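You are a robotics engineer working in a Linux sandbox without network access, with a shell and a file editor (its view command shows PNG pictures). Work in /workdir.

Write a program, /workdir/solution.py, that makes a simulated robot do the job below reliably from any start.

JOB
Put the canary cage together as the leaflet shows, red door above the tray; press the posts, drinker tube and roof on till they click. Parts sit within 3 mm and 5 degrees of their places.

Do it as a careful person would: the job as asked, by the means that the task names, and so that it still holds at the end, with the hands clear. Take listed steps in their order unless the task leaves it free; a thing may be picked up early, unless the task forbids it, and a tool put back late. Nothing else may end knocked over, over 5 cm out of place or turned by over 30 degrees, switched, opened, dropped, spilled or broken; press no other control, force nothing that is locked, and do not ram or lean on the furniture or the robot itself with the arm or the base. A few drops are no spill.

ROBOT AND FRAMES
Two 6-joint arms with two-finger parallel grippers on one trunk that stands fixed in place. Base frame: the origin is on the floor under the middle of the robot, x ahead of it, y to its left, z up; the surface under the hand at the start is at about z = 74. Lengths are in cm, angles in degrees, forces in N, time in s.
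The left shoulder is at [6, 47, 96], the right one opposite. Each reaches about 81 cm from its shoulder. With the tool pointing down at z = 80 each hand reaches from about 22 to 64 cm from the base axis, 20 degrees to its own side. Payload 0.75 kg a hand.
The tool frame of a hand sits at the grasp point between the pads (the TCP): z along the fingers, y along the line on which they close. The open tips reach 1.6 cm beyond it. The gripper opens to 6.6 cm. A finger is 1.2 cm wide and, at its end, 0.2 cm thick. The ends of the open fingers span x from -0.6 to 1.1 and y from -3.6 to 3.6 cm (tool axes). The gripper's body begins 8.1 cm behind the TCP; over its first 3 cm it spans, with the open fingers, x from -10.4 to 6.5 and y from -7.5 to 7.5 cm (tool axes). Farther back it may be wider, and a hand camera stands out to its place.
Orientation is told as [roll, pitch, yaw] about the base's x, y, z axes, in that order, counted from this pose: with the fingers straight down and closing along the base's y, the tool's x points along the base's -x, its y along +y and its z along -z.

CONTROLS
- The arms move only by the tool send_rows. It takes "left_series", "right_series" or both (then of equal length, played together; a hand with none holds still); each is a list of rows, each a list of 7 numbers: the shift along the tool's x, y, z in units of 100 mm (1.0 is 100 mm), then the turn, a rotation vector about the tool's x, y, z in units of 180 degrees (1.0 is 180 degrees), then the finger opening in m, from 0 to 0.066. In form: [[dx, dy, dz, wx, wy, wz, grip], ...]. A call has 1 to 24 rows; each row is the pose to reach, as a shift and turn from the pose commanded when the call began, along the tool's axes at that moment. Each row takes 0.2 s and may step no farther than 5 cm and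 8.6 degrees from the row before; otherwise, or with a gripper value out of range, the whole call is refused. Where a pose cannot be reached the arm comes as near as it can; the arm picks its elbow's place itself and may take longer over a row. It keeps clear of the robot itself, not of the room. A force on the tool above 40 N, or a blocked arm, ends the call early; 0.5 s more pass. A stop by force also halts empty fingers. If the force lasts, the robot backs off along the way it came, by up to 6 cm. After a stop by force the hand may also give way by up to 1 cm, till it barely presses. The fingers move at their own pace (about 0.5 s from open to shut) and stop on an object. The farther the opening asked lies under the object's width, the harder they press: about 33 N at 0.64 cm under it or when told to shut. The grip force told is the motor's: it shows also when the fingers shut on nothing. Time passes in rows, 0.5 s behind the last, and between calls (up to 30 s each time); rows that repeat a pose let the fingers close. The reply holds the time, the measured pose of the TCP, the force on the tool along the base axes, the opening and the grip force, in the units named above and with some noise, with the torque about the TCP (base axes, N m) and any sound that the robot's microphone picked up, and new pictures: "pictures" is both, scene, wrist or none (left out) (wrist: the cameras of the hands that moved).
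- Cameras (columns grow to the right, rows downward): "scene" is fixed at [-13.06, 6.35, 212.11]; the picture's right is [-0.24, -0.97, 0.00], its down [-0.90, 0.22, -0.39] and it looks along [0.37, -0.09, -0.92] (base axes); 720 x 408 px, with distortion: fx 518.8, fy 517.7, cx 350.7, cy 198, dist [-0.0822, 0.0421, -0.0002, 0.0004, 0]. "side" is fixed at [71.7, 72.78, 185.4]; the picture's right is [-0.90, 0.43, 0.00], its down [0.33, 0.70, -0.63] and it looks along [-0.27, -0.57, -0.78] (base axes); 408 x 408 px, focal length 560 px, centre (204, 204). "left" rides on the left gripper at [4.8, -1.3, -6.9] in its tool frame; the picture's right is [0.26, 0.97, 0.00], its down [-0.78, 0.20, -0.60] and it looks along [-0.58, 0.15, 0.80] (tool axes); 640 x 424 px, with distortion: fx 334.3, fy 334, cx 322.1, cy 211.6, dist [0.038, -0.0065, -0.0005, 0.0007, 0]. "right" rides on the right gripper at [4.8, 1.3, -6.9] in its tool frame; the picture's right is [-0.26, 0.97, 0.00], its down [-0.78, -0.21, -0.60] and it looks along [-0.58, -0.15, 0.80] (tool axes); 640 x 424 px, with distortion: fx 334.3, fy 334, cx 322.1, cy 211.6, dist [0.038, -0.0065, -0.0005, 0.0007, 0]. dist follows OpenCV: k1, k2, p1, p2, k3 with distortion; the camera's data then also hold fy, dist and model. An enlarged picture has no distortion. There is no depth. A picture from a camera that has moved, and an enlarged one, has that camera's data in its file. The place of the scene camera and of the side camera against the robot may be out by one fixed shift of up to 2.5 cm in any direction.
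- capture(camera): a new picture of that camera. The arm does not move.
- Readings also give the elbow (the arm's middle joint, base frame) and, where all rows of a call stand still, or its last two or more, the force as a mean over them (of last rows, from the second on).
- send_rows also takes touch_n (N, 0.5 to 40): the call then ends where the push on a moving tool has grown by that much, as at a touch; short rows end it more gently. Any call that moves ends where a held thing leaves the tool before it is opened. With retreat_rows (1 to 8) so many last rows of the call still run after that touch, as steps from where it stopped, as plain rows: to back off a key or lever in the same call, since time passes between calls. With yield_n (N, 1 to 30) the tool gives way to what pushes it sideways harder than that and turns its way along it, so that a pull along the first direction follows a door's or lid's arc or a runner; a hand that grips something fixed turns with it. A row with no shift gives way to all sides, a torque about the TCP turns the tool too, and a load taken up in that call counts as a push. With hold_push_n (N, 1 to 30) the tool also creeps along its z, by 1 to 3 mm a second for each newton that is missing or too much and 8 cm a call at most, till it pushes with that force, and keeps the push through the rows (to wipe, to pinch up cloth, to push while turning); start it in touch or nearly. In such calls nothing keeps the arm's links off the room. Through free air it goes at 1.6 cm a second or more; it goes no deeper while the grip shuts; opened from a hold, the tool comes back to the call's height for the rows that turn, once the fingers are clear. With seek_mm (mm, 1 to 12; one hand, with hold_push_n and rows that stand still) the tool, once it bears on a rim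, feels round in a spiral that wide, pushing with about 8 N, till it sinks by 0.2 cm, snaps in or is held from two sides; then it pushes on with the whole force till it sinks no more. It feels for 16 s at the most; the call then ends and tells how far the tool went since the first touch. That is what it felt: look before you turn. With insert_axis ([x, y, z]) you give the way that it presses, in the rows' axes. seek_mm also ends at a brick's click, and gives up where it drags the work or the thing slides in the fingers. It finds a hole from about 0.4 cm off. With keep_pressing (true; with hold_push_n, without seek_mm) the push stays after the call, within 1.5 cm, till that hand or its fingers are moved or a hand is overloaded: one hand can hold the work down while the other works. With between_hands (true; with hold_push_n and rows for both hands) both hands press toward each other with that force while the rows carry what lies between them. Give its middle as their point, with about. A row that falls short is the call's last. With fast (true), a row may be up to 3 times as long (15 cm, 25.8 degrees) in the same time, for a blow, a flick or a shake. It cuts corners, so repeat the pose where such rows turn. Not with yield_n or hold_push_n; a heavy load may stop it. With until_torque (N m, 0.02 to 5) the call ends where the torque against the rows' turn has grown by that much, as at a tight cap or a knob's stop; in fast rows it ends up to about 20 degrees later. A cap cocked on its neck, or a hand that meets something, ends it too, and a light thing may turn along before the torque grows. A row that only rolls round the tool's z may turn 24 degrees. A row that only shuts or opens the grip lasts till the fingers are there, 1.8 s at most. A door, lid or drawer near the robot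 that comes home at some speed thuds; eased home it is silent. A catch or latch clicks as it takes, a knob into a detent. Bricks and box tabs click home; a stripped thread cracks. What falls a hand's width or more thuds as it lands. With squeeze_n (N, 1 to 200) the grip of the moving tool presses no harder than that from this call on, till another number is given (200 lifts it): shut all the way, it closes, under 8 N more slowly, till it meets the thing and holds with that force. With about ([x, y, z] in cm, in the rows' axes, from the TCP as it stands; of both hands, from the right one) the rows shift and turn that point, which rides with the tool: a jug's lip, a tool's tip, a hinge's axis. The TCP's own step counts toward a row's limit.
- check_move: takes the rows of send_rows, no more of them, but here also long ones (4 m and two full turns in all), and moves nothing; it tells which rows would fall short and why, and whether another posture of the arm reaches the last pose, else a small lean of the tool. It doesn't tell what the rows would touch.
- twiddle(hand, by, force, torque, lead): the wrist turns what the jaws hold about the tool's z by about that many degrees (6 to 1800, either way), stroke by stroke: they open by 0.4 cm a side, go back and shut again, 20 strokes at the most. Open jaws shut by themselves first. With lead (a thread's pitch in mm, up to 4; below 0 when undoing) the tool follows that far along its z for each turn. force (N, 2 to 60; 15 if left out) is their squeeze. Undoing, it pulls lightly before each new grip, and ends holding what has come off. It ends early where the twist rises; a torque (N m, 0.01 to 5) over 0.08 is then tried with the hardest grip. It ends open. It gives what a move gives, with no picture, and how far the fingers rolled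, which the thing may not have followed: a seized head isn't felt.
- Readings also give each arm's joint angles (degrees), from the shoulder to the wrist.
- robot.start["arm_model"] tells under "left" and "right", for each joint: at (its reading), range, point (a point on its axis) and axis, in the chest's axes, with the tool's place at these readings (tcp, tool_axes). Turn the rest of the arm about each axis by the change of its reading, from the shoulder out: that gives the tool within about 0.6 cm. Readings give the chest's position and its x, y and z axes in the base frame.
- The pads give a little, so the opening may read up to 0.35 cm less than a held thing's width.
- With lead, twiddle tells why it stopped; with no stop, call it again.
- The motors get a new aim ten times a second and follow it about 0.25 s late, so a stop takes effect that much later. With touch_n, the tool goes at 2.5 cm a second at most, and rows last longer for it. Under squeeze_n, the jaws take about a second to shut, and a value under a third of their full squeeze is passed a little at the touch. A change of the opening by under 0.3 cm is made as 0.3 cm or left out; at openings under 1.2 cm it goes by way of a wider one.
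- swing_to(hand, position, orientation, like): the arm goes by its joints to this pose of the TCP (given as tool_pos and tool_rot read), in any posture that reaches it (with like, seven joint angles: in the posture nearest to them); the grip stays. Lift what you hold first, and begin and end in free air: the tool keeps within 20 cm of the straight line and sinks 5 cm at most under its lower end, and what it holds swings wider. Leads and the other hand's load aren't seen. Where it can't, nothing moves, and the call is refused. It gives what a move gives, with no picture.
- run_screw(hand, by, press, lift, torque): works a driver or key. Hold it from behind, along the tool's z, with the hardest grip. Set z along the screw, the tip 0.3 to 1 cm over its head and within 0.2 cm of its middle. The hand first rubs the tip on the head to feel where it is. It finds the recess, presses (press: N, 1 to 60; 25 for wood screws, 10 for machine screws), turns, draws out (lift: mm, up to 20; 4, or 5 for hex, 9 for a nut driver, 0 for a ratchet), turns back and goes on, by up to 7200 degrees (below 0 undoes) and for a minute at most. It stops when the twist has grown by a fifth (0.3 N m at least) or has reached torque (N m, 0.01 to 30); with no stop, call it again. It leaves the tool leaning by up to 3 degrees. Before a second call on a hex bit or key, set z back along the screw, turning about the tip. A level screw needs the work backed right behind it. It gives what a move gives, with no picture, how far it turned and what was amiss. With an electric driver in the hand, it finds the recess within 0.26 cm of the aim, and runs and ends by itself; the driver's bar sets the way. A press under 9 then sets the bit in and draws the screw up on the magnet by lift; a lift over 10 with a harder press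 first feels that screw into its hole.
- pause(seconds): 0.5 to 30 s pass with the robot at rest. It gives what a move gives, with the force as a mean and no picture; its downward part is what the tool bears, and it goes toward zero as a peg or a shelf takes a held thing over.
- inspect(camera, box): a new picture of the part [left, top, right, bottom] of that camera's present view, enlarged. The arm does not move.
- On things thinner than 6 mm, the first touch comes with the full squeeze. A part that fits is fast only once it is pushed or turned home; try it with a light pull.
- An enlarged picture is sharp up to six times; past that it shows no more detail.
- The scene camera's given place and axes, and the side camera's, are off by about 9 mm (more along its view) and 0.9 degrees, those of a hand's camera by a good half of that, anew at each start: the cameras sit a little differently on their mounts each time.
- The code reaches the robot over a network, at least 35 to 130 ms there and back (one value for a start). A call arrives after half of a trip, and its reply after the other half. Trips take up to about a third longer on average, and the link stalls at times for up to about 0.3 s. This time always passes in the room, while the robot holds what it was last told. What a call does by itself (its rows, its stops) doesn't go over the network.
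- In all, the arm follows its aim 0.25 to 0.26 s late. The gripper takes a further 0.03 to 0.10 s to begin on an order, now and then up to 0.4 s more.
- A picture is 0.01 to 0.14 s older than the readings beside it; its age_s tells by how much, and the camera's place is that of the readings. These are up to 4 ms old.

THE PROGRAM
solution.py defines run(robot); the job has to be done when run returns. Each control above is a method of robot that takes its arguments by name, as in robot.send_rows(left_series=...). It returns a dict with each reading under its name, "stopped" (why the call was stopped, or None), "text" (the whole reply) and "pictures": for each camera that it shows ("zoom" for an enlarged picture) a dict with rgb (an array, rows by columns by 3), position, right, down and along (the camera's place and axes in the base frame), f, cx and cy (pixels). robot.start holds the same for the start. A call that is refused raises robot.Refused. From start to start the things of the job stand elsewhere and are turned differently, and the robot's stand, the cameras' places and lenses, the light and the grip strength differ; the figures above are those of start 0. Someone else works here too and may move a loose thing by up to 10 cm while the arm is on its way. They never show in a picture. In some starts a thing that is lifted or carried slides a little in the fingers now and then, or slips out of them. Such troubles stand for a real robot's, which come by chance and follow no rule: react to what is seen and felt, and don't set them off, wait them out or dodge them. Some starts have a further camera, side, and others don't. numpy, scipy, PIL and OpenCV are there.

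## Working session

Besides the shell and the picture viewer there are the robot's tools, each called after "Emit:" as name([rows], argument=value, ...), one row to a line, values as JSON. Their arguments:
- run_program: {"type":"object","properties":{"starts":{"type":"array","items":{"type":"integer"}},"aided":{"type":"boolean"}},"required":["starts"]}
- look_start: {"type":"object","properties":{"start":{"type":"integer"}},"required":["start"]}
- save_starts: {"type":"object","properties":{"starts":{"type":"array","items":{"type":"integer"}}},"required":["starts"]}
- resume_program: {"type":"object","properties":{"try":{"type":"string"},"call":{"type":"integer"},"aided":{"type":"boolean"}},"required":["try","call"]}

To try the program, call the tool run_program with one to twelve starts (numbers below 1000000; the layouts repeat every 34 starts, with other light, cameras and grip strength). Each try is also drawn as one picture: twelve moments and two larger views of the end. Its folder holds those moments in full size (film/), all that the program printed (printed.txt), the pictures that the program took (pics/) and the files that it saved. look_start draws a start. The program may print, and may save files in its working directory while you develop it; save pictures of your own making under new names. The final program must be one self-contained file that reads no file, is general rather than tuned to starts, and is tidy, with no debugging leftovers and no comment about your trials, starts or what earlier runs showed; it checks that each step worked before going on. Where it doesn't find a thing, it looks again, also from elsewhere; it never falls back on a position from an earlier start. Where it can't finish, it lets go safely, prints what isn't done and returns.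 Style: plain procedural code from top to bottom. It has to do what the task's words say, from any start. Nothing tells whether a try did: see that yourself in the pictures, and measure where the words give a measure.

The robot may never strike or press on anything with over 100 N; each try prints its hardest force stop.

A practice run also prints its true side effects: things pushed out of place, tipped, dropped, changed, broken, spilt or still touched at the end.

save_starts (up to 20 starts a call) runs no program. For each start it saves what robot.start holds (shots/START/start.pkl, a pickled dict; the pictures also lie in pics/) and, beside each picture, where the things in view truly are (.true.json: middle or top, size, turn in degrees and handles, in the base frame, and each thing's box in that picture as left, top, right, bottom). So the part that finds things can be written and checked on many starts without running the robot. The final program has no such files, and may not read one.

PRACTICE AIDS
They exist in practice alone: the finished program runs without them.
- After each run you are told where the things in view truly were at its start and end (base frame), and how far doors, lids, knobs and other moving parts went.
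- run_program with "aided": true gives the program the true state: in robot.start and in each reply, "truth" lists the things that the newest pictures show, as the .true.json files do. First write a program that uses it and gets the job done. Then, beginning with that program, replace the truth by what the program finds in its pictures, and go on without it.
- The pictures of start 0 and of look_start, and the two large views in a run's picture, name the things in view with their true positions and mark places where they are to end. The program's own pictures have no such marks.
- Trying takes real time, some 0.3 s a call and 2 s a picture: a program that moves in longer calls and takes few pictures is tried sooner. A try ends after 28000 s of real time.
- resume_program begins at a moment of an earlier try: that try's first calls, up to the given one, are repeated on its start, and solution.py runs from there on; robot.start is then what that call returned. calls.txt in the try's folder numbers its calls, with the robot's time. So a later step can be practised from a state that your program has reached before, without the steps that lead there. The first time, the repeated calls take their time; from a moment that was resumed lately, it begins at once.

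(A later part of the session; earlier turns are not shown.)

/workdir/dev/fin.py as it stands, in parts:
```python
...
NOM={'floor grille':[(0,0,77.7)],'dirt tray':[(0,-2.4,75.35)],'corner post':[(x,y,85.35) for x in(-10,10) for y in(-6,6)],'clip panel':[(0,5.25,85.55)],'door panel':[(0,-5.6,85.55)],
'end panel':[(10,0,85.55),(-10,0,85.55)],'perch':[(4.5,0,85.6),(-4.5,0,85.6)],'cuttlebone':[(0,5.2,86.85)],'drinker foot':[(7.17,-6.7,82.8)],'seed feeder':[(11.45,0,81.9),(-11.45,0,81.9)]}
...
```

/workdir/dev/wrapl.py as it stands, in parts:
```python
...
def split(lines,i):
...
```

Emit:
run_program(starts=[324,325,326,327,328,329,330,331,332,333,334,335])

```text
start 324: the program ran to its end; ended at 1209 s after 762 calls; force stops 0; side effects: none; picture: runs/048_start324/film.png
truly, at the start (base frame, cm): cage base middle [44.1, -16.5, 76.3], turned -83.0 degrees; dirt tray middle [33.3, 16.3, 75.0], turned -80.0 degrees; floor grille middle [28.6, -43.4, 75.1], turned -99.0 degrees; door panel middle [62.7, 15.8, 81.5], turned -123.0 degrees; clip panel middle [65.3, 14.1, 81.5], turned 57.0 degrees; end panel middle [61.7, 25.0, 81.5], turned -123.0 degrees; end panel middle [53.9, 12.9, 81.5], turned -123.0 degrees; perch middle [39.5, -43.2, 75.8], turned 0.0 degrees; perch middle [43.1, -43.2, 75.8], turned 0.0 degrees; cuttlebone middle [34.4, -62.2, 77.5], turned 83.0 degrees; seed feeder middle [29.3, -24.7, 76.0], turned -21.0 degrees; seed feeder middle [40.9, -70.2, 76.0], turned 88.0 degrees; drinker foot middle [29.4, -3.6, 76.1], turned -147.0 degrees; corner post middle [56.7, -6.0, 83.0], turned -90.0 degrees; corner post middle [56.7, -11.0, 83.0], turned -90.0 degrees; corner post middle [56.7, -16.0, 83.0], turned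 -90.0 degrees
truly, at the end (base frame, cm): cage base middle [33.7, -2.3, 76.3], turned -91.0 degrees; dirt tray middle [31.3, -2.2, 75.4], turned -91.0 degrees; floor grille middle [33.7, -2.3, 77.7], turned 89.0 degrees; door panel middle [28.1, -2.3, 85.5], turned -91.0 degrees; clip panel middle [39.0, -2.3, 85.5], turned 89.0 degrees; end panel middle [33.6, -12.3, 85.5], turned -1.0 degrees; end panel middle [33.9, 7.7, 85.5], turned -1.0 degrees; perch middle [33.8, 2.2, 85.6], turned 90.0 degrees; perch middle [33.6, -6.8, 85.6], turned -90.0 degrees; cuttlebone middle [38.8, -2.3, 86.9], turned -91.0 degrees; seed feeder middle [33.9, 9.1, 81.9], turned 179.0 degrees; seed feeder middle [33.5, -13.7, 81.9], turned -1.0 degrees; drinker foot middle [26.9, -9.3, 82.8], turned -91.0 degrees; corner post middle [27.6, -12.2, 85.3], turned -89.0 degrees; corner post middle [27.8, 7.8, 85.3], turned 179.0 degrees; corner post middle [39.6, -12.4, 85.3], turned 180.0 degrees
The cage is put together.

start 325: the program ran to its end; ended at 1073 s after 696 calls; force stops 0; side effects: none; picture: runs/048_start325/film.png
truly, at the start (base frame, cm): cage base middle [45.2, -0.8, 76.3], turned -86.0 degrees; dirt tray middle [35.4, 24.1, 75.0], turned -93.0 degrees; floor grille middle [28.2, -30.3, 75.1], turned -85.0 degrees; door panel middle [54.8, 28.3, 81.5], turned -96.0 degrees; clip panel middle [57.8, 28.0, 81.5], turned 84.0 degrees; end panel middle [49.9, 36.1, 81.5], turned -96.0 degrees; end panel middle [48.3, 21.8, 81.5], turned -96.0 degrees; perch middle [38.4, -29.5, 75.8], turned 7.0 degrees; perch middle [41.9, -29.1, 75.8], turned 7.0 degrees; cuttlebone middle [39.7, -49.9, 77.5], turned -45.0 degrees; seed feeder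 middle [31.3, -46.1, 76.0], turned 165.0 degrees; seed feeder middle [30.6, -2.4, 76.0], turned 179.0 degrees; drinker foot middle [24.3, -6.2, 76.1], turned -157.0 degrees; corner post middle [61.4, 3.7, 83.0], turned -93.0 degrees; corner post middle [61.2, -1.3, 83.0], turned -93.0 degrees; corner post middle [60.9, -6.3, 83.0], turned -93.0 degrees
truly, at the end (base frame, cm): cage base middle [33.4, -2.3, 76.3], turned -90.0 degrees; dirt tray middle [31.0, -2.3, 75.4], turned -90.0 degrees; floor grille middle [33.4, -2.3, 77.7], turned 90.0 degrees; door panel middle [27.8, -2.2, 85.6], turned -90.0 degrees; clip panel middle [38.6, -2.3, 85.5], turned 90.0 degrees; end panel middle [33.5, -12.3, 85.5], turned 180.0 degrees; end panel middle [33.4, 7.7, 85.5], turned -180.0 degrees; perch middle [33.4, 2.2, 85.6], turned -90.0 degrees; perch middle [33.4, -6.8, 85.6], turned -90.0 degrees; cuttlebone middle [38.5, -2.2, 86.9], turned -90.0 degrees; seed feeder middle [33.4, -13.7, 81.9], turned 0.0 degrees; seed feeder middle [33.6, 9.2, 81.9], turned -180.0 degrees; drinker foot middle [26.7, -9.5, 82.8], turned -90.0 degrees; corner post middle [27.4, 7.7, 85.3], turned -179.0 degrees; corner post middle [27.4, -12.3, 85.3], turned -180.0 degrees; corner post middle [39.4, -12.3, 85.3], turned -88.0 degrees
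The cage is put together.

start 326: the program ran to its end; ended at 1059 s after 706 calls; force stops 0; side effects: none; picture: runs/048_start326/film.png
truly, at the start (base frame, cm): cage base middle [40.1, -5.2, 76.3], turned 134.0 degrees; dirt tray middle [30.6, 27.3, 75.0], turned -87.0 degrees; floor grille middle [28.0, -30.8, 75.1], turned -81.0 degrees; door panel middle [49.9, 28.8, 81.5], turned -87.0 degrees; clip panel middle [52.9, 29.0, 81.5], turned 93.0 degrees; end panel middle [43.8, 35.7, 81.5], turned -87.0 degrees; end panel middle [44.5, 21.3, 81.5], turned -87.0 degrees; perch middle [38.7, -27.4, 75.8], turned -6.0 degrees; perch middle [42.2, -27.8, 75.8], turned -6.0 degrees; cuttlebone middle [47.0, -49.0, 77.5], turned 27.0 degrees; seed feeder middle [26.3, -53.2, 76.0], turned -177.0 degrees; seed feeder middle [39.1, -49.7, 76.0], turned 38.0 degrees; drinker foot middle [66.2, 11.0, 76.1], turned -71.0 degrees; corner post middle [63.5, 1.8, 83.0], turned -106.0 degrees; corner post middle [62.2, -3.0, 83.0], turned -106.0 degrees; corner post middle [60.8, -7.8, 83.0], turned -106.0 degrees
truly, at the end (base frame, cm): cage base middle [34.5, -2.1, 76.3], turned -91.0 degrees; dirt tray middle [32.2, -2.1, 75.4], turned -91.0 degrees; floor grille middle [34.6, -2.1, 77.7], turned 89.0 degrees; door panel middle [28.9, -2.1, 85.5], turned -91.0 degrees; clip panel middle [39.8, -2.3, 85.5], turned 89.0 degrees; end panel middle [34.4, -12.1, 85.5], turned 179.0 degrees; end panel middle [34.8, 7.9, 85.5], turned 179.0 degrees; perch middle [34.6, 2.3, 85.6], turned -91.0 degrees; perch middle [34.4, -6.7, 85.6], turned -91.0 degrees; cuttlebone middle [39.5, -2.1, 86.9], turned 89.0 degrees; seed feeder middle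 [34.5, -13.6, 81.9], turned -1.0 degrees; seed feeder middle [34.8, 9.3, 81.9], turned 179.0 degrees; drinker foot middle [27.7, -9.2, 82.8], turned -91.0 degrees; corner post middle [28.4, -12.0, 85.3], turned 179.0 degrees; corner post middle [28.7, 8.0, 85.3], turned -180.0 degrees; corner post middle [40.7, 7.8, 85.3], turned -91.0 degrees
The cage is put together.

start 327: the program ran to its end; ended at 1155 s after 759 calls; force stops 0; side effects: none; picture: runs/048_start327/film.png
truly, at the start (base frame, cm): cage base middle [44.6, -3.0, 76.3], turned 17.0 degrees; dirt tray middle [37.2, 34.0, 75.0], turned -80.0 degrees; floor grille middle [33.4, -25.3, 75.1], turned -93.0 degrees; door panel middle [61.0, 30.6, 81.5], turned -68.0 degrees; clip panel middle [63.8, 31.7, 81.5], turned 112.0 degrees; end panel middle [53.0, 35.1, 81.5], turned -68.0 degrees; end panel middle [58.3, 21.7, 81.5], turned -68.0 degrees; perch middle [42.0, -24.7, 75.8], turned 1.0 degrees; perch middle [45.6, -24.6, 75.8], turned 1.0 degrees; cuttlebone middle [52.7, -16.5, 77.5], turned 23.0 degrees; seed feeder middle [31.2, -38.8, 76.0], turned -98.0 degrees; seed feeder middle [47.5, -48.2, 76.0], turned -115.0 degrees; drinker foot middle [45.2, 16.6, 76.1], turned -12.0 degrees; corner post middle [64.3, 3.8, 83.0], turned -84.0 degrees; corner post middle [64.8, -1.2, 83.0], turned -84.0 degrees; corner post middle [65.3, -6.1, 83.0], turned -84.0 degrees
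truly, at the end (base frame, cm): cage base middle [34.3, -2.8, 76.3], turned -91.0 degrees; dirt tray middle [31.9, -2.7, 75.4], turned -91.0 degrees; floor grille middle [34.2, -2.7, 77.7], turned 89.0 degrees; door panel middle [28.7, -2.6, 85.6], turned -91.0 degrees; clip panel middle [39.5, -2.8, 85.5], turned 89.0 degrees; end panel middle [34.2, -12.8, 85.5], turned 179.0 degrees; end panel middle [34.5, 7.2, 85.5], turned -1.0 degrees; perch middle [34.3, 1.8, 85.6], turned -91.0 degrees; perch middle [34.3, -7.1, 85.6], turned -91.0 degrees; cuttlebone middle [39.3, -2.8, 86.9], turned -91.0 degrees; seed feeder middle [34.5, 8.7, 81.9], turned 179.0 degrees; seed feeder middle [34.2, -14.2, 81.9], turned -1.0 degrees; drinker foot middle [27.5, -9.8, 82.8], turned -91.0 degrees; corner post middle [28.1, -12.7, 85.3], turned -90.0 degrees; corner post middle [28.4, 7.3, 85.3], turned -91.0 degrees; corner post middle [40.1, -12.8, 85.3], turned -90.0 degrees
tray: the tray is not in its place; trying again
The cage is put together.

start 328: the program ran to its end; ended at 1315 s after 819 calls; force stops 0; side effects: none; picture: runs/048_start328/film.png
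truly, at the start (base frame, cm): cage base middle [40.0, 5.0, 76.3], turned -90.0 degrees; dirt tray middle [25.7, 29.5, 75.0], turned -88.0 degrees; floor grille middle [21.5, -18.2, 75.1], turned -89.0 degrees; door panel middle [43.6, 40.3, 81.5], turned -89.0 degrees; clip panel middle [46.7, 40.4, 81.5], turned 91.0 degrees; end panel middle [37.7, 47.4, 81.5], turned -89.0 degrees; end panel middle [38.0, 33.0, 81.5], turned -89.0 degrees; perch middle [33.3, -16.6, 75.8], turned -4.0 degrees; perch middle [36.8, -16.8, 75.8], turned -4.0 degrees; cuttlebone middle [28.3, -31.6, 77.5], turned -88.0 degrees; seed feeder middle [23.2, -40.9, 76.0], turned -63.0 degrees; seed feeder middle [22.8, -33.2, 76.0], turned -96.0 degrees; drinker foot middle [65.2, 17.3, 76.1], turned 104.0 degrees; corner post middle [54.5, 14.7, 83.0], turned -95.0 degrees; corner post middle [54.1, 9.7, 83.0], turned -95.0 degrees; corner post middle [53.6, 4.7, 83.0], turned -95.0 degrees
truly, at the end (base frame, cm): cage base middle [35.5, 3.3, 76.3], turned -88.0 degrees; dirt tray middle [33.2, 3.2, 75.4], turned -88.0 degrees; floor grille middle [35.6, 3.3, 77.7], turned 92.0 degrees; door panel middle [30.0, 3.1, 85.6], turned -88.0 degrees; clip panel middle [40.8, 3.5, 85.5], turned 92.0 degrees; end panel middle [35.8, -6.7, 85.5], turned -178.0 degrees; end panel middle [35.3, 13.4, 85.5], turned -178.0 degrees; perch middle [35.3, 7.8, 85.6], turned -88.0 degrees; perch middle [35.6, -1.2, 85.6], turned -88.0 degrees; cuttlebone middle [40.7, 3.6, 86.9], turned 92.0 degrees; seed feeder middle [35.9, -8.1, 81.9], turned 2.0 degrees; seed feeder middle [35.3, 14.8, 81.9], turned -178.0 degrees; drinker foot middle [29.1, -4.0, 82.8], turned -88.0 degrees; corner post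 middle [41.8, -6.5, 85.3], turned -88.0 degrees; corner post middle [41.2, 13.5, 85.3], turned 1.0 degrees; corner post middle [29.9, -6.9, 85.3], turned 2.0 degrees
grille: the grille is not in its place; trying again
The cage is put together.

start 329: the program ran to its end; ended at 1143 s after 714 calls; force stops 0; side effects: none; picture: runs/048_start329/film.png
truly, at the start (base frame, cm): cage base middle [49.1, -12.5, 76.3], turned -87.0 degrees; dirt tray middle [41.0, 22.4, 75.0], turned -98.0 degrees; floor grille middle [33.6, -42.2, 75.1], turned -96.0 degrees; door panel middle [66.0, 15.5, 81.5], turned -94.0 degrees; clip panel middle [69.1, 15.3, 81.5], turned 86.0 degrees; end panel middle [60.8, 23.1, 81.5], turned -94.0 degrees; end panel middle [59.8, 8.8, 81.5], turned -94.0 degrees; perch middle [42.4, -38.2, 75.8], turned 1.0 degrees; perch middle [46.0, -38.1, 75.8], turned 1.0 degrees; cuttlebone middle [36.7, -16.7, 77.5], turned 41.0 degrees; seed feeder middle [52.1, -64.1, 76.0], turned -89.0 degrees; seed feeder middle [40.0, -68.3, 76.0], turned -105.0 degrees; drinker foot middle [36.8, -24.5, 76.1], turned 142.0 degrees; corner post middle [62.5, -7.7, 83.0], turned -95.0 degrees; corner post middle [62.1, -12.7, 83.0], turned -95.0 degrees; corner post middle [61.6, -17.7, 83.0], turned -95.0 degrees
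truly, at the end (base frame, cm): cage base middle [33.7, 2.1, 76.3], turned -79.0 degrees; dirt tray middle [31.4, 1.6, 75.4], turned -79.0 degrees; floor grille middle [33.8, 2.2, 77.7], turned 101.0 degrees; door panel middle [28.3, 1.0, 85.6], turned -79.0 degrees; clip panel middle [38.9, 3.1, 85.5], turned 101.0 degrees; end panel middle [35.6, -7.7, 85.5], turned -169.0 degrees; end panel middle [31.8, 11.9, 85.5], turned 11.0 degrees; perch middle [32.8, 6.5, 85.6], turned 101.0 degrees; perch middle [34.5, -2.3, 85.6], turned -79.0 degrees; cuttlebone middle [38.8, 3.2, 86.9], turned -79.0 degrees; seed feeder middle [35.9, -9.1, 81.9], turned 11.0 degrees; seed feeder middle [31.5, 13.3, 81.9], turned -169.0 degrees; drinker foot middle [28.6, -6.2, 82.8], turned -79.0 degrees; corner post middle [25.9, 10.8, 85.3], turned -78.0 degrees; corner post middle [41.6, -6.5, 85.3], turned -78.0 degrees; corner post middle [37.7, 13.1, 85.3], turned 11.0 degrees
end panel: no clear way for the left arm; trying again
The cage is put together.

start 330: the program ran to its end; ended at 1116 s after 704 calls; force stops 0; side effects: none; picture: runs/048_start330/film.png
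truly, at the start (base frame, cm): cage base middle [39.6, -5.4, 76.3], turned -93.0 degrees; dirt tray middle [29.0, 29.5, 75.0], turned -92.0 degrees; floor grille middle [29.8, -40.8, 75.1], turned -90.0 degrees; door panel middle [58.6, 27.0, 81.5], turned -113.0 degrees; clip panel middle [61.4, 25.8, 81.5], turned 67.0 degrees; end panel middle [56.1, 35.9, 81.5], turned -113.0 degrees; end panel middle [50.5, 22.6, 81.5], turned -113.0 degrees; perch middle [37.8, -31.5, 75.8], turned 1.0 degrees; perch middle [41.4, -31.5, 75.8], turned 1.0 degrees; cuttlebone middle [50.8, -16.4, 77.5], turned -86.0 degrees; seed feeder middle [36.2, -58.5, 76.0], turned -127.0 degrees; seed feeder middle [27.2, -55.7, 76.0], turned -156.0 degrees; drinker foot middle [31.4, 12.9, 76.1], turned -70.0 degrees; corner post middle [54.1, 8.0, 83.0], turned -78.0 degrees; corner post middle [55.2, 3.1, 83.0], turned -78.0 degrees; corner post middle [56.3, -1.8, 83.0], turned -78.0 degrees
truly, at the end (base frame, cm): cage base middle [33.7, -2.6, 76.3], turned -91.0 degrees; dirt tray middle [31.3, -2.5, 75.4], turned -91.0 degrees; floor grille middle [33.8, -2.5, 77.7], turned 89.0 degrees; door panel middle [28.1, -2.6, 85.5], turned -91.0 degrees; clip panel middle [38.9, -2.7, 85.5], turned 89.0 degrees; end panel middle [33.5, -12.6, 85.5], turned 180.0 degrees; end panel middle [33.8, 7.5, 85.5], turned 0.0 degrees; perch middle [33.7, 1.9, 85.6], turned 89.0 degrees; perch middle [33.6, -7.1, 85.6], turned -90.0 degrees; cuttlebone middle [38.8, -2.6, 86.9], turned -90.0 degrees; seed feeder middle [33.5, -14.0, 81.9], turned 0.0 degrees; seed feeder middle [33.8, 8.9, 81.9], turned 180.0 degrees; drinker foot middle [26.9, -9.8, 82.8], turned -91.0 degrees; corner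 post middle [39.8, 7.4, 85.3], turned -91.0 degrees; corner post middle [27.8, 7.5, 85.3], turned -2.0 degrees; corner post middle [27.6, -12.5, 85.3], turned -1.0 degrees
The cage is put together.

start 331: the program ran to its end; ended at 1233 s after 764 calls; force stops 0; side effects: none; picture: runs/048_start331/film.png
truly, at the start (base frame, cm): cage base middle [51.5, -15.4, 76.3], turned -88.0 degrees; dirt tray middle [39.9, 13.8, 75.0], turned -66.0 degrees; floor grille middle [36.3, -40.6, 75.1], turned 114.0 degrees; door panel middle [64.6, 17.8, 81.5], turned -99.0 degrees; clip panel middle [67.6, 17.3, 81.5], turned 81.0 degrees; end panel middle [60.1, 25.8, 81.5], turned -99.0 degrees; end panel middle [57.7, 11.6, 81.5], turned -99.0 degrees; perch middle [48.3, -40.4, 75.8], turned 5.0 degrees; perch middle [51.9, -40.1, 75.8], turned 5.0 degrees; cuttlebone middle [61.4, -37.9, 77.5], turned -26.0 degrees; seed feeder middle [39.1, -23.2, 76.0], turned 151.0 degrees; seed feeder middle [40.8, -66.3, 76.0], turned 120.0 degrees; drinker foot middle [36.0, -8.1, 76.1], turned -20.0 degrees; corner post middle [65.3, -6.7, 83.0], turned -93.0 degrees; corner post middle [65.0, -11.6, 83.0], turned -93.0 degrees; corner post middle [64.7, -16.6, 83.0], turned -93.0 degrees
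truly, at the end (base frame, cm): cage base middle [34.7, -0.2, 76.3], turned -91.0 degrees; dirt tray middle [32.3, -0.2, 75.4], turned -91.0 degrees; floor grille middle [34.7, -0.2, 77.7], turned -90.0 degrees; door panel middle [29.1, -0.2, 85.6], turned -91.0 degrees; clip panel middle [40.0, -0.3, 85.5], turned 89.0 degrees; end panel middle [34.6, -10.3, 85.5], turned -1.0 degrees; end panel middle [34.8, 9.8, 85.5], turned -1.0 degrees; perch middle [34.7, 4.3, 85.6], turned 90.0 degrees; perch middle [34.5, -4.7, 85.6], turned -90.0 degrees; cuttlebone middle [39.8, -0.2, 86.9], turned -91.0 degrees; seed feeder middle [34.7, 11.2, 81.9], turned 179.0 degrees; seed feeder middle [34.6, -11.7, 81.9], turned -1.0 degrees; drinker foot middle [27.9, -7.4, 82.8], turned -91.0 degrees; corner post middle [28.6, -10.2, 85.3], turned 179.0 degrees; corner post middle [28.8, 9.8, 85.3], turned -89.0 degrees; corner post middle [40.8, 9.7, 85.3], turned 0.0 degrees
tray: the tray is not in its place; trying again
The cage is put together.

start 332: the program ran to its end; ended at 1148 s after 760 calls; force stops 0; side effects: none; picture: runs/048_start332/film.png
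truly, at the start (base frame, cm): cage base middle [45.0, 0.0, 76.3], turned -90.0 degrees; dirt tray middle [30.1, 35.5, 75.0], turned -96.0 degrees; floor grille middle [28.2, -26.3, 75.1], turned -87.0 degrees; door panel middle [52.9, 32.5, 81.5], turned -90.0 degrees; clip panel middle [56.0, 32.5, 81.5], turned 90.0 degrees; end panel middle [47.2, 39.7, 81.5], turned -90.0 degrees; end panel middle [47.1, 25.3, 81.5], turned -90.0 degrees; perch middle [37.4, -27.2, 75.8], turned 4.0 degrees; perch middle [41.0, -27.0, 75.8], turned 4.0 degrees; cuttlebone middle [32.0, -12.4, 77.5], turned -178.0 degrees; seed feeder middle [32.7, -7.2, 76.0], turned 4.0 degrees; seed feeder middle [33.7, -43.7, 76.0], turned 177.0 degrees; drinker foot middle [38.5, 18.8, 76.1], turned 27.0 degrees; corner post middle [58.2, 12.4, 83.0], turned -82.0 degrees; corner post middle [59.0, 7.5, 83.0], turned -82.0 degrees; corner post middle [59.7, 2.5, 83.0], turned -82.0 degrees
truly, at the end (base frame, cm): cage base middle [34.0, -2.1, 76.3], turned -99.0 degrees; dirt tray middle [31.7, -1.7, 75.4], turned -99.0 degrees; floor grille middle [34.1, -2.1, 77.7], turned 81.0 degrees; door panel middle [28.5, -1.2, 85.6], turned -99.0 degrees; clip panel middle [39.2, -3.0, 85.5], turned 81.0 degrees; end panel middle [32.5, -12.0, 85.5], turned 171.0 degrees; end panel middle [35.6, 7.8, 85.5], turned 171.0 degrees; perch middle [34.8, 2.3, 85.6], turned -100.0 degrees; perch middle [33.3, -6.6, 85.6], turned -100.0 degrees; cuttlebone middle [39.2, -3.0, 86.9], turned 81.0 degrees; seed feeder middle [35.8, 9.2, 81.9], turned 171.0 degrees; seed feeder middle [32.3, -13.4, 81.9], turned -9.0 degrees; drinker foot middle [26.3, -8.1, 82.8], turned -99.0 degrees; corner post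 middle [41.5, 6.8, 85.3], turned -100.0 degrees; corner post middle [38.4, -12.9, 85.3], turned -99.0 degrees; corner post middle [29.6, 8.7, 85.3], turned -98.0 degrees
The cage is put together.

start 333: the program ran to its end; ended at 1143 s after 725 calls; force stops 0; side effects: none; picture: runs/048_start333/film.png
truly, at the start (base frame, cm): cage base middle [34.8, -14.0, 76.3], turned -16.0 degrees; dirt tray middle [26.2, 18.2, 75.0], turned -81.0 degrees; floor grille middle [21.4, -36.1, 75.1], turned -91.0 degrees; door panel middle [50.2, 21.4, 81.5], turned -108.0 degrees; clip panel middle [53.1, 20.5, 81.5], turned 72.0 degrees; end panel middle [47.0, 30.1, 81.5], turned -108.0 degrees; end panel middle [42.5, 16.4, 81.5], turned -108.0 degrees; perch middle [33.2, -34.4, 75.8], turned 8.0 degrees; perch middle [36.8, -33.9, 75.8], turned 8.0 degrees; cuttlebone middle [24.8, -60.3, 77.5], turned 30.0 degrees; seed feeder middle [23.6, -52.3, 76.0], turned 8.0 degrees; seed feeder middle [35.3, -59.1, 76.0], turned 178.0 degrees; drinker foot middle [24.1, 3.5, 76.1], turned 164.0 degrees; corner post middle [56.6, 2.7, 83.0], turned -96.0 degrees; corner post middle [56.0, -2.3, 83.0], turned -96.0 degrees; corner post middle [55.5, -7.2, 83.0], turned -96.0 degrees
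truly, at the end (base frame, cm): cage base middle [33.2, -3.7, 76.3], turned -91.0 degrees; dirt tray middle [30.8, -3.7, 75.4], turned -91.0 degrees; floor grille middle [33.2, -3.7, 77.7], turned -91.0 degrees; door panel middle [27.6, -3.6, 85.5], turned -91.0 degrees; clip panel middle [38.4, -3.7, 85.5], turned 89.0 degrees; end panel middle [32.9, -13.7, 85.5], turned -1.0 degrees; end panel middle [33.3, 6.3, 85.5], turned -1.0 degrees; perch middle [33.0, -8.2, 85.6], turned -91.0 degrees; perch middle [33.2, 0.9, 85.6], turned -91.0 degrees; cuttlebone middle [38.3, -3.6, 86.9], turned -91.0 degrees; seed feeder middle [33.3, 7.8, 81.9], turned 179.0 degrees; seed feeder middle [32.9, -15.2, 81.9], turned -1.0 degrees; drinker foot middle [26.3, -10.8, 82.8], turned -91.0 degrees; corner post middle [27.0, -13.6, 85.3], turned 179.0 degrees; corner post middle [27.3, 6.4, 85.3], turned -90.0 degrees; corner post middle [39.0, -13.8, 85.3], turned -90.0 degrees
tray: the tray was stopped; trying again
The cage is put together.

start 334: the program ran to its end; ended at 1094 s after 733 calls; force stops 0; side effects: none; picture: runs/048_start334/film.png
truly, at the start (base frame, cm): cage base middle [40.6, -0.4, 76.3], turned -60.0 degrees; dirt tray middle [29.0, 30.7, 75.0], turned -92.0 degrees; floor grille middle [26.5, -25.5, 75.1], turned -91.0 degrees; door panel middle [49.0, 33.2, 81.5], turned -92.0 degrees; clip panel middle [52.1, 33.1, 81.5], turned 88.0 degrees; end panel middle [43.5, 40.6, 81.5], turned -92.0 degrees; end panel middle [43.1, 26.2, 81.5], turned -92.0 degrees; perch middle [37.7, -23.5, 75.8], turned 0.0 degrees; perch middle [41.3, -23.5, 75.8], turned 0.0 degrees; cuttlebone middle [23.3, -11.0, 77.5],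 turned -130.0 degrees; seed feeder middle [29.1, -53.4, 76.0], turned 96.0 degrees; seed feeder middle [30.8, -40.3, 76.0], turned 28.0 degrees; drinker foot middle [61.5, 26.7, 76.1], turned -144.0 degrees; corner post middle [56.6, 5.7, 83.0], turned -86.0 degrees; corner post middle [56.9, 0.7, 83.0], turned -86.0 degrees; corner post middle [57.3, -4.2, 83.0], turned -86.0 degrees
truly, at the end (base frame, cm): cage base middle [38.1, 0.0, 76.3], turned -76.0 degrees; dirt tray middle [35.6, -0.5, 75.4], turned -76.0 degrees; floor grille middle [38.1, 0.1, 77.7], turned 104.0 degrees; door panel middle [32.6, -1.2, 85.6], turned -76.0 degrees; clip panel middle [43.1, 1.3, 85.5], turned 104.0 degrees; end panel middle [40.4, -9.7, 85.5], turned -166.0 degrees; end panel middle [35.6, 9.8, 85.5], turned -166.0 degrees; perch middle [39.0, -4.3, 85.6], turned -76.0 degrees; perch middle [36.8, 4.5, 85.6], turned -76.0 degrees; cuttlebone middle [43.0, 1.4, 86.9], turned -76.0 degrees; seed feeder middle [40.8, -11.0, 81.9], turned 14.0 degrees; seed feeder middle [35.2, 11.2, 81.9], turned -166.0 degrees; drinker foot middle [33.2, -8.4, 82.8], turned -76.0 degrees; corner post middle [46.3, -8.2, 85.3], turned -77.0 degrees; corner post middle [41.5, 11.2, 85.3], turned 12.0 degrees; corner post middle [29.8, 8.3, 85.3], turned -77.0 degrees
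The cage is put together.

start 335: the program ran to its end; ended at 1110 s after 750 calls; force stops 0; side effects: none; picture: runs/048_start335/film.png
truly, at the start (base frame, cm): cage base middle [33.3, 3.0, 76.3], turned 177.0 degrees; dirt tray middle [26.8, 32.0, 75.0], turned -90.0 degrees; floor grille middle [23.9, -26.1, 75.1], turned -86.0 degrees; door panel middle [47.3, 28.9, 81.5], turned -106.0 degrees; clip panel middle [50.2, 28.1, 81.5], turned 74.0 degrees; end panel middle [43.7, 37.4, 81.5], turned -106.0 degrees; end panel middle [39.8, 23.6, 81.5], turned -106.0 degrees; perch middle [32.7, -23.5, 75.8], turned 0.0 degrees; perch middle [36.3, -23.5, 75.8], turned 0.0 degrees; cuttlebone middle [48.6, -6.5, 77.5], turned 2.0 degrees; seed feeder middle [26.1, -40.4, 76.0], turned -159.0 degrees; seed feeder middle [29.7, -50.3, 76.0], turned -45.0 degrees; drinker foot middle [24.6, 17.0, 76.1], turned -41.0 degrees; corner post middle [57.2, 1.3, 83.0], turned -98.0 degrees; corner post middle [56.5, -3.6, 83.0], turned -98.0 degrees; corner post middle [55.8, -8.6, 83.0], turned -98.0 degrees
truly, at the end (base frame, cm): cage base middle [33.5, -2.3, 76.3], turned -90.0 degrees; dirt tray middle [31.1, -2.2, 75.4], turned -90.0 degrees; floor grille middle [33.6, -2.3, 77.7], turned -89.0 degrees; door panel middle [27.9, -2.3, 85.6], turned -89.0 degrees; clip panel middle [38.7, -2.2, 85.5], turned 90.0 degrees; end panel middle [33.7, -12.3, 85.5], turned -180.0 degrees; end panel middle [33.5, 7.7, 85.5], turned 0.0 degrees; perch middle [33.5, 2.3, 85.6], turned -89.0 degrees; perch middle [33.5, -6.7, 85.6], turned -89.0 degrees; cuttlebone middle [38.6, -2.1, 86.9], turned 90.0 degrees; seed feeder middle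 [33.5, 9.2, 81.9], turned -180.0 degrees; seed feeder middle [33.6, -13.7, 81.9], turned 0.0 degrees; drinker foot middle [26.9, -9.5, 82.8], turned -89.0 degrees; corner post middle [27.4, 7.7, 85.3], turned -92.0 degrees; corner post middle [27.6, -12.3, 85.3], turned -90.0 degrees; corner post middle [39.4, 7.8, 85.3], turned -89.0 degrees
The cage is put together.
```

```bash
cd /workdir/runs; ls 048_start324 048_start324/film | head -40; cat ../dev/fin.py | head -30; for s in $(seq 324 335); do echo $s $(grep -ciE "snap|click" 048_start$s/calls.txt) $(grep -ciE "thud" 048_start$s/calls.txt); done; tail -3 048_start324/calls.txt | cut -c1-300
```

```text
048_start324:
calls.txt
film
film.png
pics
printed.txt
solution.py

048_start324/film:
00_0s.png
01_36s.png
02_71s.png
03_138s.png
04_201s.png
05_288s.png
06_398s.png
07_553s.png
08_724s.png
09_898s.png
10_1050s.png
11_1209s.png
"fin.py run: true end places against the base, from the last checkpoint's truth"
import sys,glob,pickle,numpy as np
NOM={'floor grille':[(0,0,77.7)],'dirt tray':[(0,-2.4,75.35)],'corner post':[(x,y,85.35) for x in(-10,10) for y in(-6,6)],'clip panel':[(0,5.25,85.55)],'door panel':[(0,-5.6,85.55)],
'end panel':[(10,0,85.55),(-10,0,85.55)],'perch':[(4.5,0,85.6),(-4.5,0,85.6)],'cuttlebone':[(0,5.2,86.85)],'drinker foot':[(7.17,-6.7,82.8)],'seed feeder':[(11.45,0,81.9),(-11.45,0,81.9)]}
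def report(tr):
    b=[t for t in tr if t['name']=='cage base'][0];a=np.radians(b['yaw']);R=np.array([[np.cos(a),-np.sin(a),0],[np.sin(a),np.cos(a),0],[0,0,1]]);out=[]
    for t in tr:
        if t['name'] not in NOM: continue
        p=(np.array(t['centre'])-[*b['centre'][:2],0])@R;e=min((p-n for n in NOM[t['name']]),key=np.linalg.norm)
        y=(t['yaw']-b['yaw']+45)%90-45
        out.append('%s %.2f/%.0f/%d'%(t['name'].split()[-1][:4],np.linalg.norm(e),y,t.get('tilt',0)))
    return ' '.join(out)
if __name__=='__main__':
  for d in sorted(glob.glob(f'/workdir/runs/{sys.argv[1]}*')):
    F=sorted(glob.glob(d+'/cp/*.pkl'))
    if F:
        D=pickle.load(open(F[-1],'rb'));print(d.split('/')[-1],F[-1].split('_')[-1],report(D['truth']) if D['truth'] and 's23' in F[-1] else '')
324 0 0
325 0 0
326 0 0
327 0 0
328 0 0
329 0 0
330 0 0
331 0 0
332 0 0
333 0 0
334 0 0
335 0 0
760 1201.5 s inspect
761 1205.9 s send_rows
762 1208.9 s send_rows
```

View /workdir/runs/048_start333/film.png

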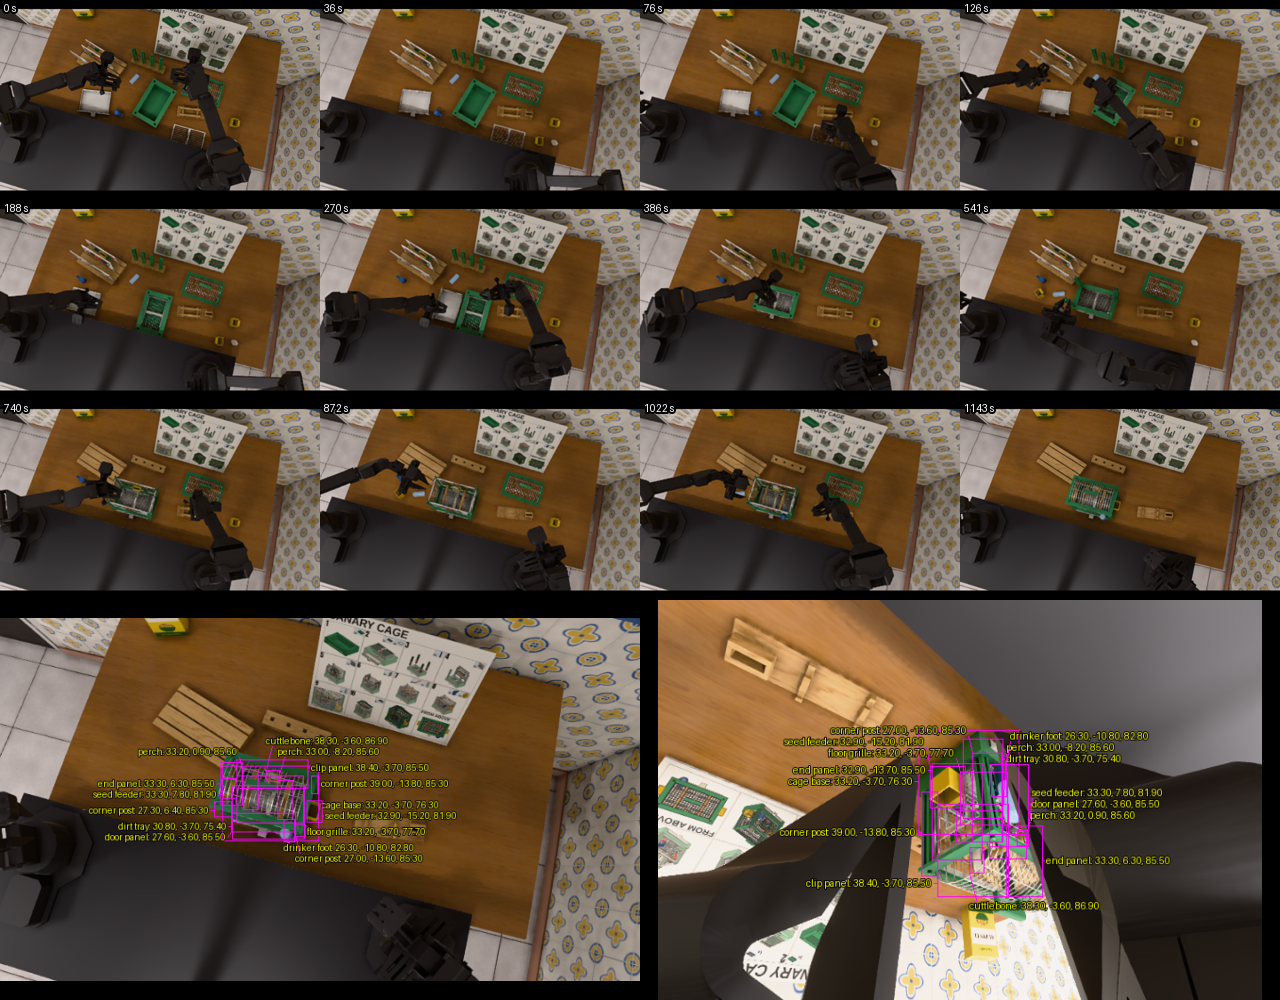

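```bash
cd /workdir/dev; cat > m48.py <<'E'
import numpy as np
from fin import NOM
K=['cage base','dirt tray','floor grille','door panel','clip panel','end panel','end panel','perch','perch','cuttlebone','seed feeder','seed feeder','drinker foot','corner post','corner post','corner post']
D={324:"33.7 -2.3 76.3 -91;31.3 -2.2 75.4 -91;33.7 -2.3 77.7 89;28.1 -2.3 85.5 -91;39.0 -2.3 85.5 89;33.6 -12.3 85.5 -1;33.9 7.7 85.5 -1;33.8 2.2 85.6 90;33.6 -6.8 85.6 -90;38.8 -2.3 86.9 -91;33.9 9.1 81.9 179;33.5 -13.7 81.9 -1;26.9 -9.3 82.8 -91;27.6 -12.2 85.3 -89;27.8 7.8 85.3 179;39.6 -12.4 85.3 180",
325:"33.4 -2.3 76.3 -90;31.0 -2.3 75.4 -90;33.4 -2.3 77.7 90;27.8 -2.2 85.6 -90;38.6 -2.3 85.5 90;33.5 -12.3 85.5 180;33.4 7.7 85.5 -180;33.4 2.2 85.6 -90;33.4 -6.8 85.6 -90;38.5 -2.2 86.9 -90;33.4 -13.7 81.9 0;33.6 9.2 81.9 -180;26.7 -9.5 82.8 -90;27.4 7.7 85.3 -179;27.4 -12.3 85.3 -180;39.4 -12.3 85.3 -88",
326:"34.5 -2.1 76.3 -91;32.2 -2.1 75.4 -91;34.6 -2.1 77.7 89;28.9 -2.1 85.5 -91;39.8 -2.3 85.5 89;34.4 -12.1 85.5 179;34.8 7.9 85.5 179;34.6 2.3 85.6 -91;34.4 -6.7 85.6 -91;39.5 -2.1 86.9 89;34.5 -13.6 81.9 -1;34.8 9.3 81.9 179;27.7 -9.2 82.8 -91;28.4 -12.0 85.3 179;28.7 8.0 85.3 -180;40.7 7.8 85.3 -91",
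327:"34.3 -2.8 76.3 -91;31.9 -2.7 75.4 -91;34.2 -2.7 77.7 89;28.7 -2.6 85.6 -91;39.5 -2.8 85.5 89;34.2 -12.8 85.5 179;34.5 7.2 85.5 -1;34.3 1.8 85.6 -91;34.3 -7.1 85.6 -91;39.3 -2.8 86.9 -91;34.5 8.7 81.9 179;34.2 -14.2 81.9 -1;27.5 -9.8 82.8 -91;28.1 -12.7 85.3 -90;28.4 7.3 85.3 -91;40.1 -12.8 85.3 -90",
328:"35.5 3.3 76.3 -88;33.2 3.2 75.4 -88;35.6 3.3 77.7 92;30.0 3.1 85.6 -88;40.8 3.5 85.5 92;35.8 -6.7 85.5 -178;35.3 13.4 85.5 -178;35.3 7.8 85.6 -88;35.6 -1.2 85.6 -88;40.7 3.6 86.9 92;35.9 -8.1 81.9 2;35.3 14.8 81.9 -178;29.1 -4.0 82.8 -88;41.8 -6.5 85.3 -88;41.2 13.5 85.3 1;29.9 -6.9 85.3 2",
329:"33.7 2.1 76.3 -79;31.4 1.6 75.4 -79;33.8 2.2 77.7 101;28.3 1.0 85.6 -79;38.9 3.1 85.5 101;35.6 -7.7 85.5 -169;31.8 11.9 85.5 11;32.8 6.5 85.6 101;34.5 -2.3 85.6 -79;38.8 3.2 86.9 -79;35.9 -9.1 81.9 11;31.5 13.3 81.9 -169;28.6 -6.2 82.8 -79;25.9 10.8 85.3 -78;41.6 -6.5 85.3 -78;37.7 13.1 85.3 11",
330:"33.7 -2.6 76.3 -91;31.3 -2.5 75.4 -91;33.8 -2.5 77.7 89;28.1 -2.6 85.5 -91;38.9 -2.7 85.5 89;33.5 -12.6 85.5 180;33.8 7.5 85.5 0;33.7 1.9 85.6 89;33.6 -7.1 85.6 -90;38.8 -2.6 86.9 -90;33.5 -14.0 81.9 0;33.8 8.9 81.9 180;26.9 -9.8 82.8 -91;39.8 7.4 85.3 -91;27.8 7.5 85.3 -2;27.6 -12.5 85.3 -1",
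331:"34.7 -0.2 76.3 -91;32.3 -0.2 75.4 -91;34.7 -0.2 77.7 -90;29.1 -0.2 85.6 -91;40.0 -0.3 85.5 89;34.6 -10.3 85.5 -1;34.8 9.8 85.5 -1;34.7 4.3 85.6 90;34.5 -4.7 85.6 -90;39.8 -0.2 86.9 -91;34.7 11.2 81.9 179;34.6 -11.7 81.9 -1;27.9 -7.4 82.8 -91;28.6 -10.2 85.3 179;28.8 9.8 85.3 -89;40.8 9.7 85.3 0",
332:"34.0 -2.1 76.3 -99;31.7 -1.7 75.4 -99;34.1 -2.1 77.7 81;28.5 -1.2 85.6 -99;39.2 -3.0 85.5 81;32.5 -12.0 85.5 171;35.6 7.8 85.5 171;34.8 2.3 85.6 -100;33.3 -6.6 85.6 -100;39.2 -3.0 86.9 81;35.8 9.2 81.9 171;32.3 -13.4 81.9 -9;26.3 -8.1 82.8 -99;41.5 6.8 85.3 -100;38.4 -12.9 85.3 -99;29.6 8.7 85.3 -98",
333:"33.2 -3.7 76.3 -91;30.8 -3.7 75.4 -91;33.2 -3.7 77.7 -91;27.6 -3.6 85.5 -91;38.4 -3.7 85.5 89;32.9 -13.7 85.5 -1;33.3 6.3 85.5 -1;33.0 -8.2 85.6 -91;33.2 0.9 85.6 -91;38.3 -3.6 86.9 -91;33.3 7.8 81.9 179;32.9 -15.2 81.9 -1;26.3 -10.8 82.8 -91;27.0 -13.6 85.3 179;27.3 6.4 85.3 -90;39.0 -13.8 85.3 -90",
334:"38.1 0.0 76.3 -76;35.6 -0.5 75.4 -76;38.1 0.1 77.7 104;32.6 -1.2 85.6 -76;43.1 1.3 85.5 104;40.4 -9.7 85.5 -166;35.6 9.8 85.5 -166;39.0 -4.3 85.6 -76;36.8 4.5 85.6 -76;43.0 1.4 86.9 -76;40.8 -11.0 81.9 14;35.2 11.2 81.9 -166;33.2 -8.4 82.8 -76;46.3 -8.2 85.3 -77;41.5 11.2 85.3 12;29.8 8.3 85.3 -77",
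335:"33.5 -2.3 76.3 -90;31.1 -2.2 75.4 -90;33.6 -2.3 77.7 -89;27.9 -2.3 85.6 -89;38.7 -2.2 85.5 90;33.7 -12.3 85.5 -180;33.5 7.7 85.5 0;33.5 2.3 85.6 -89;33.5 -6.7 85.6 -89;38.6 -2.1 86.9 90;33.5 9.2 81.9 -180;33.6 -13.7 81.9 0;26.9 -9.5 82.8 -89;27.4 7.7 85.3 -92;27.6 -12.3 85.3 -90;39.4 7.8 85.3 -89"}
for s,t in D.items():
    A=np.array([r.split() for r in t.split(';')],float);b=A[0];a=np.radians(b[3]);R=np.array([[np.cos(a),-np.sin(a),0],[np.sin(a),np.cos(a),0],[0,0,1]])
    E=[(min(np.linalg.norm((r[:3]-[*b[:2],0])@R-n) for n in NOM[k]),abs((r[3]-b[3]+45)%90-45),k) for k,r in zip(K[1:],A[1:])]
    print(s,'worst %.2f cm %s; worst turn %.0f'%(max(E)[0],max(E)[2],max(e[1] for e in E)))
E
python m48.py; python - <<'E'
import cv2,glob,numpy as np
ims=[]
for s in range(324,336):
    im=cv2.imread(sorted(glob.glob(f'/workdir/runs/048_start{s}/film/*.png'))[-1]);h,w=im.shape[:2]
    c=cv2.resize(im[int(.25*h):int(.75*h),int(.24*w):int(.58*w)],(400,333),interpolation=cv2.INTER_CUBIC);cv2.putText(c,str(s),(4,18),0,.6,(0,0,255),2);ims.append(c)
cv2.imwrite('o.png',np.vstack([np.hstack(ims[i:i+4]) for i in (0,4,8)]))
E
ls ../runs/048_start324/pics | tail -12; grep -h -i "hardest\|force" ../runs/048_start333/printed.txt
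```

```text
324 worst 0.14 cm cuttlebone; worst turn 2
325 worst 0.21 cm seed feeder; worst turn 2
326 worst 0.22 cm cuttlebone; worst turn 1
327 worst 0.22 cm cuttlebone; worst turn 1
328 worst 0.21 cm seed feeder; worst turn 1
329 worst 0.14 cm floor grille; worst turn 1
330 worst 0.15 cm drinker foot; worst turn 1
331 worst 0.21 cm seed feeder; worst turn 2
332 worst 0.12 cm cuttlebone; worst turn 1
333 worst 0.22 cm cuttlebone; worst turn 1
334 worst 0.25 cm perch; worst turn 2
335 worst 0.23 cm cuttlebone; worst turn 2
798_right.json
798_right.png
799_right.json
799_right.png
800_right.json
800_right.png
801_zoom.json
801_zoom.png
803_zoom.json
803_zoom.png
817_zoom.json
817_zoom.png
```

View /workdir/dev/o.png

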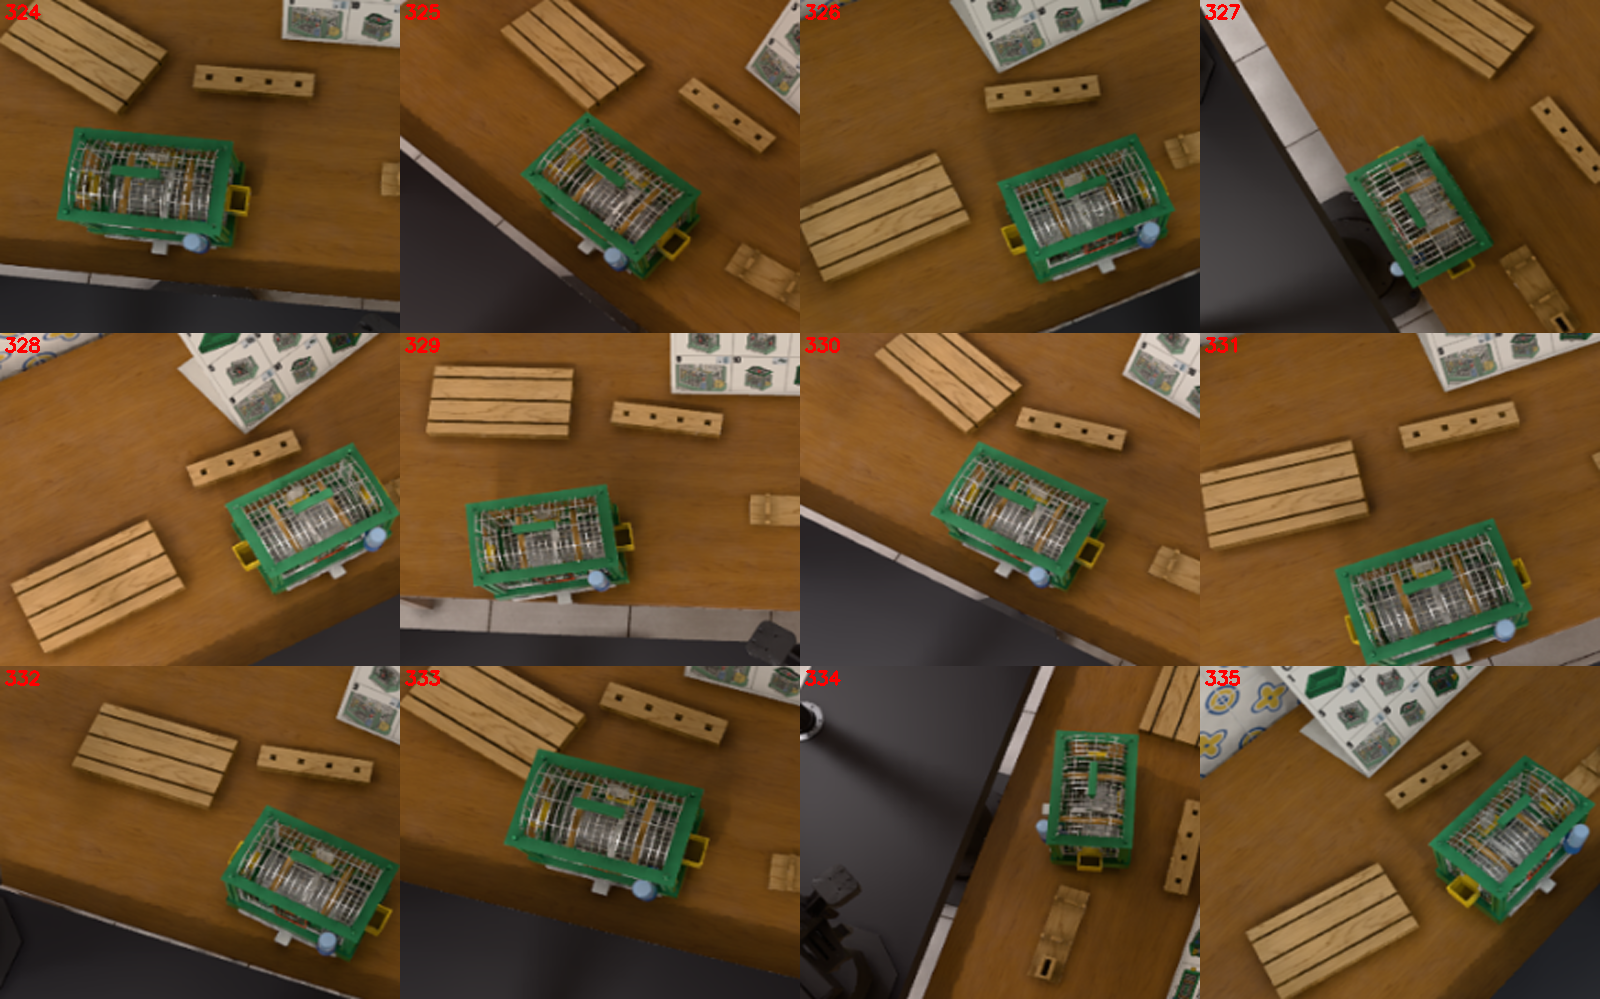

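```bash
cd /workdir; cmp solution.py runs/048_start335/solution.py && echo "same as tested"; wc -l solution.py; head -8 solution.py; grep -nE "\bopen\(|pickle|truth|imwrite|sys\.|os\.|TODO|debug" solution.py; grep -nE "print\(" solution.py; grep -niE '(#|""").*(trial|earlier run|start [0-9]|layout|tried)' solution.py; cat runs/048_start*/printed.txt | sort | uniq -c
```

```text
same as tested
3007 solution.py
"""Puts the canary cage together, in the order of the leaflet.

The parts are known by their shapes. They are found in the scene camera's pictures and then measured against the hands
and against each other by fitting their edges, with one Kalman filter for all poses and for the arms' own errors.
Each part is taken up, passed to another grasp if its seat can't be reached otherwise, lined up by sight and seated.
A click or a look confirms each step, and a step that went wrong is tried again.
"""
import itertools
2973:                print(f"{step}: {trouble}; trying again")
2995:            print(f"The {hand} hand stays where it is: {trouble}")
3005:            print(f"Stopped: {trouble}. Not done: {', '.join(STEPS[done:])}")
3007:    print("The cage is put together.")
1103:    """A clear way to true joint angles; where there is none, the remedy is tried first."""
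     12 The cage is put together.
      1 end panel: no clear way for the left arm; trying again
      1 grille: the grille is not in its place; trying again
      2 tray: the tray is not in its place; trying again
      1 tray: the tray was stopped; trying again
```

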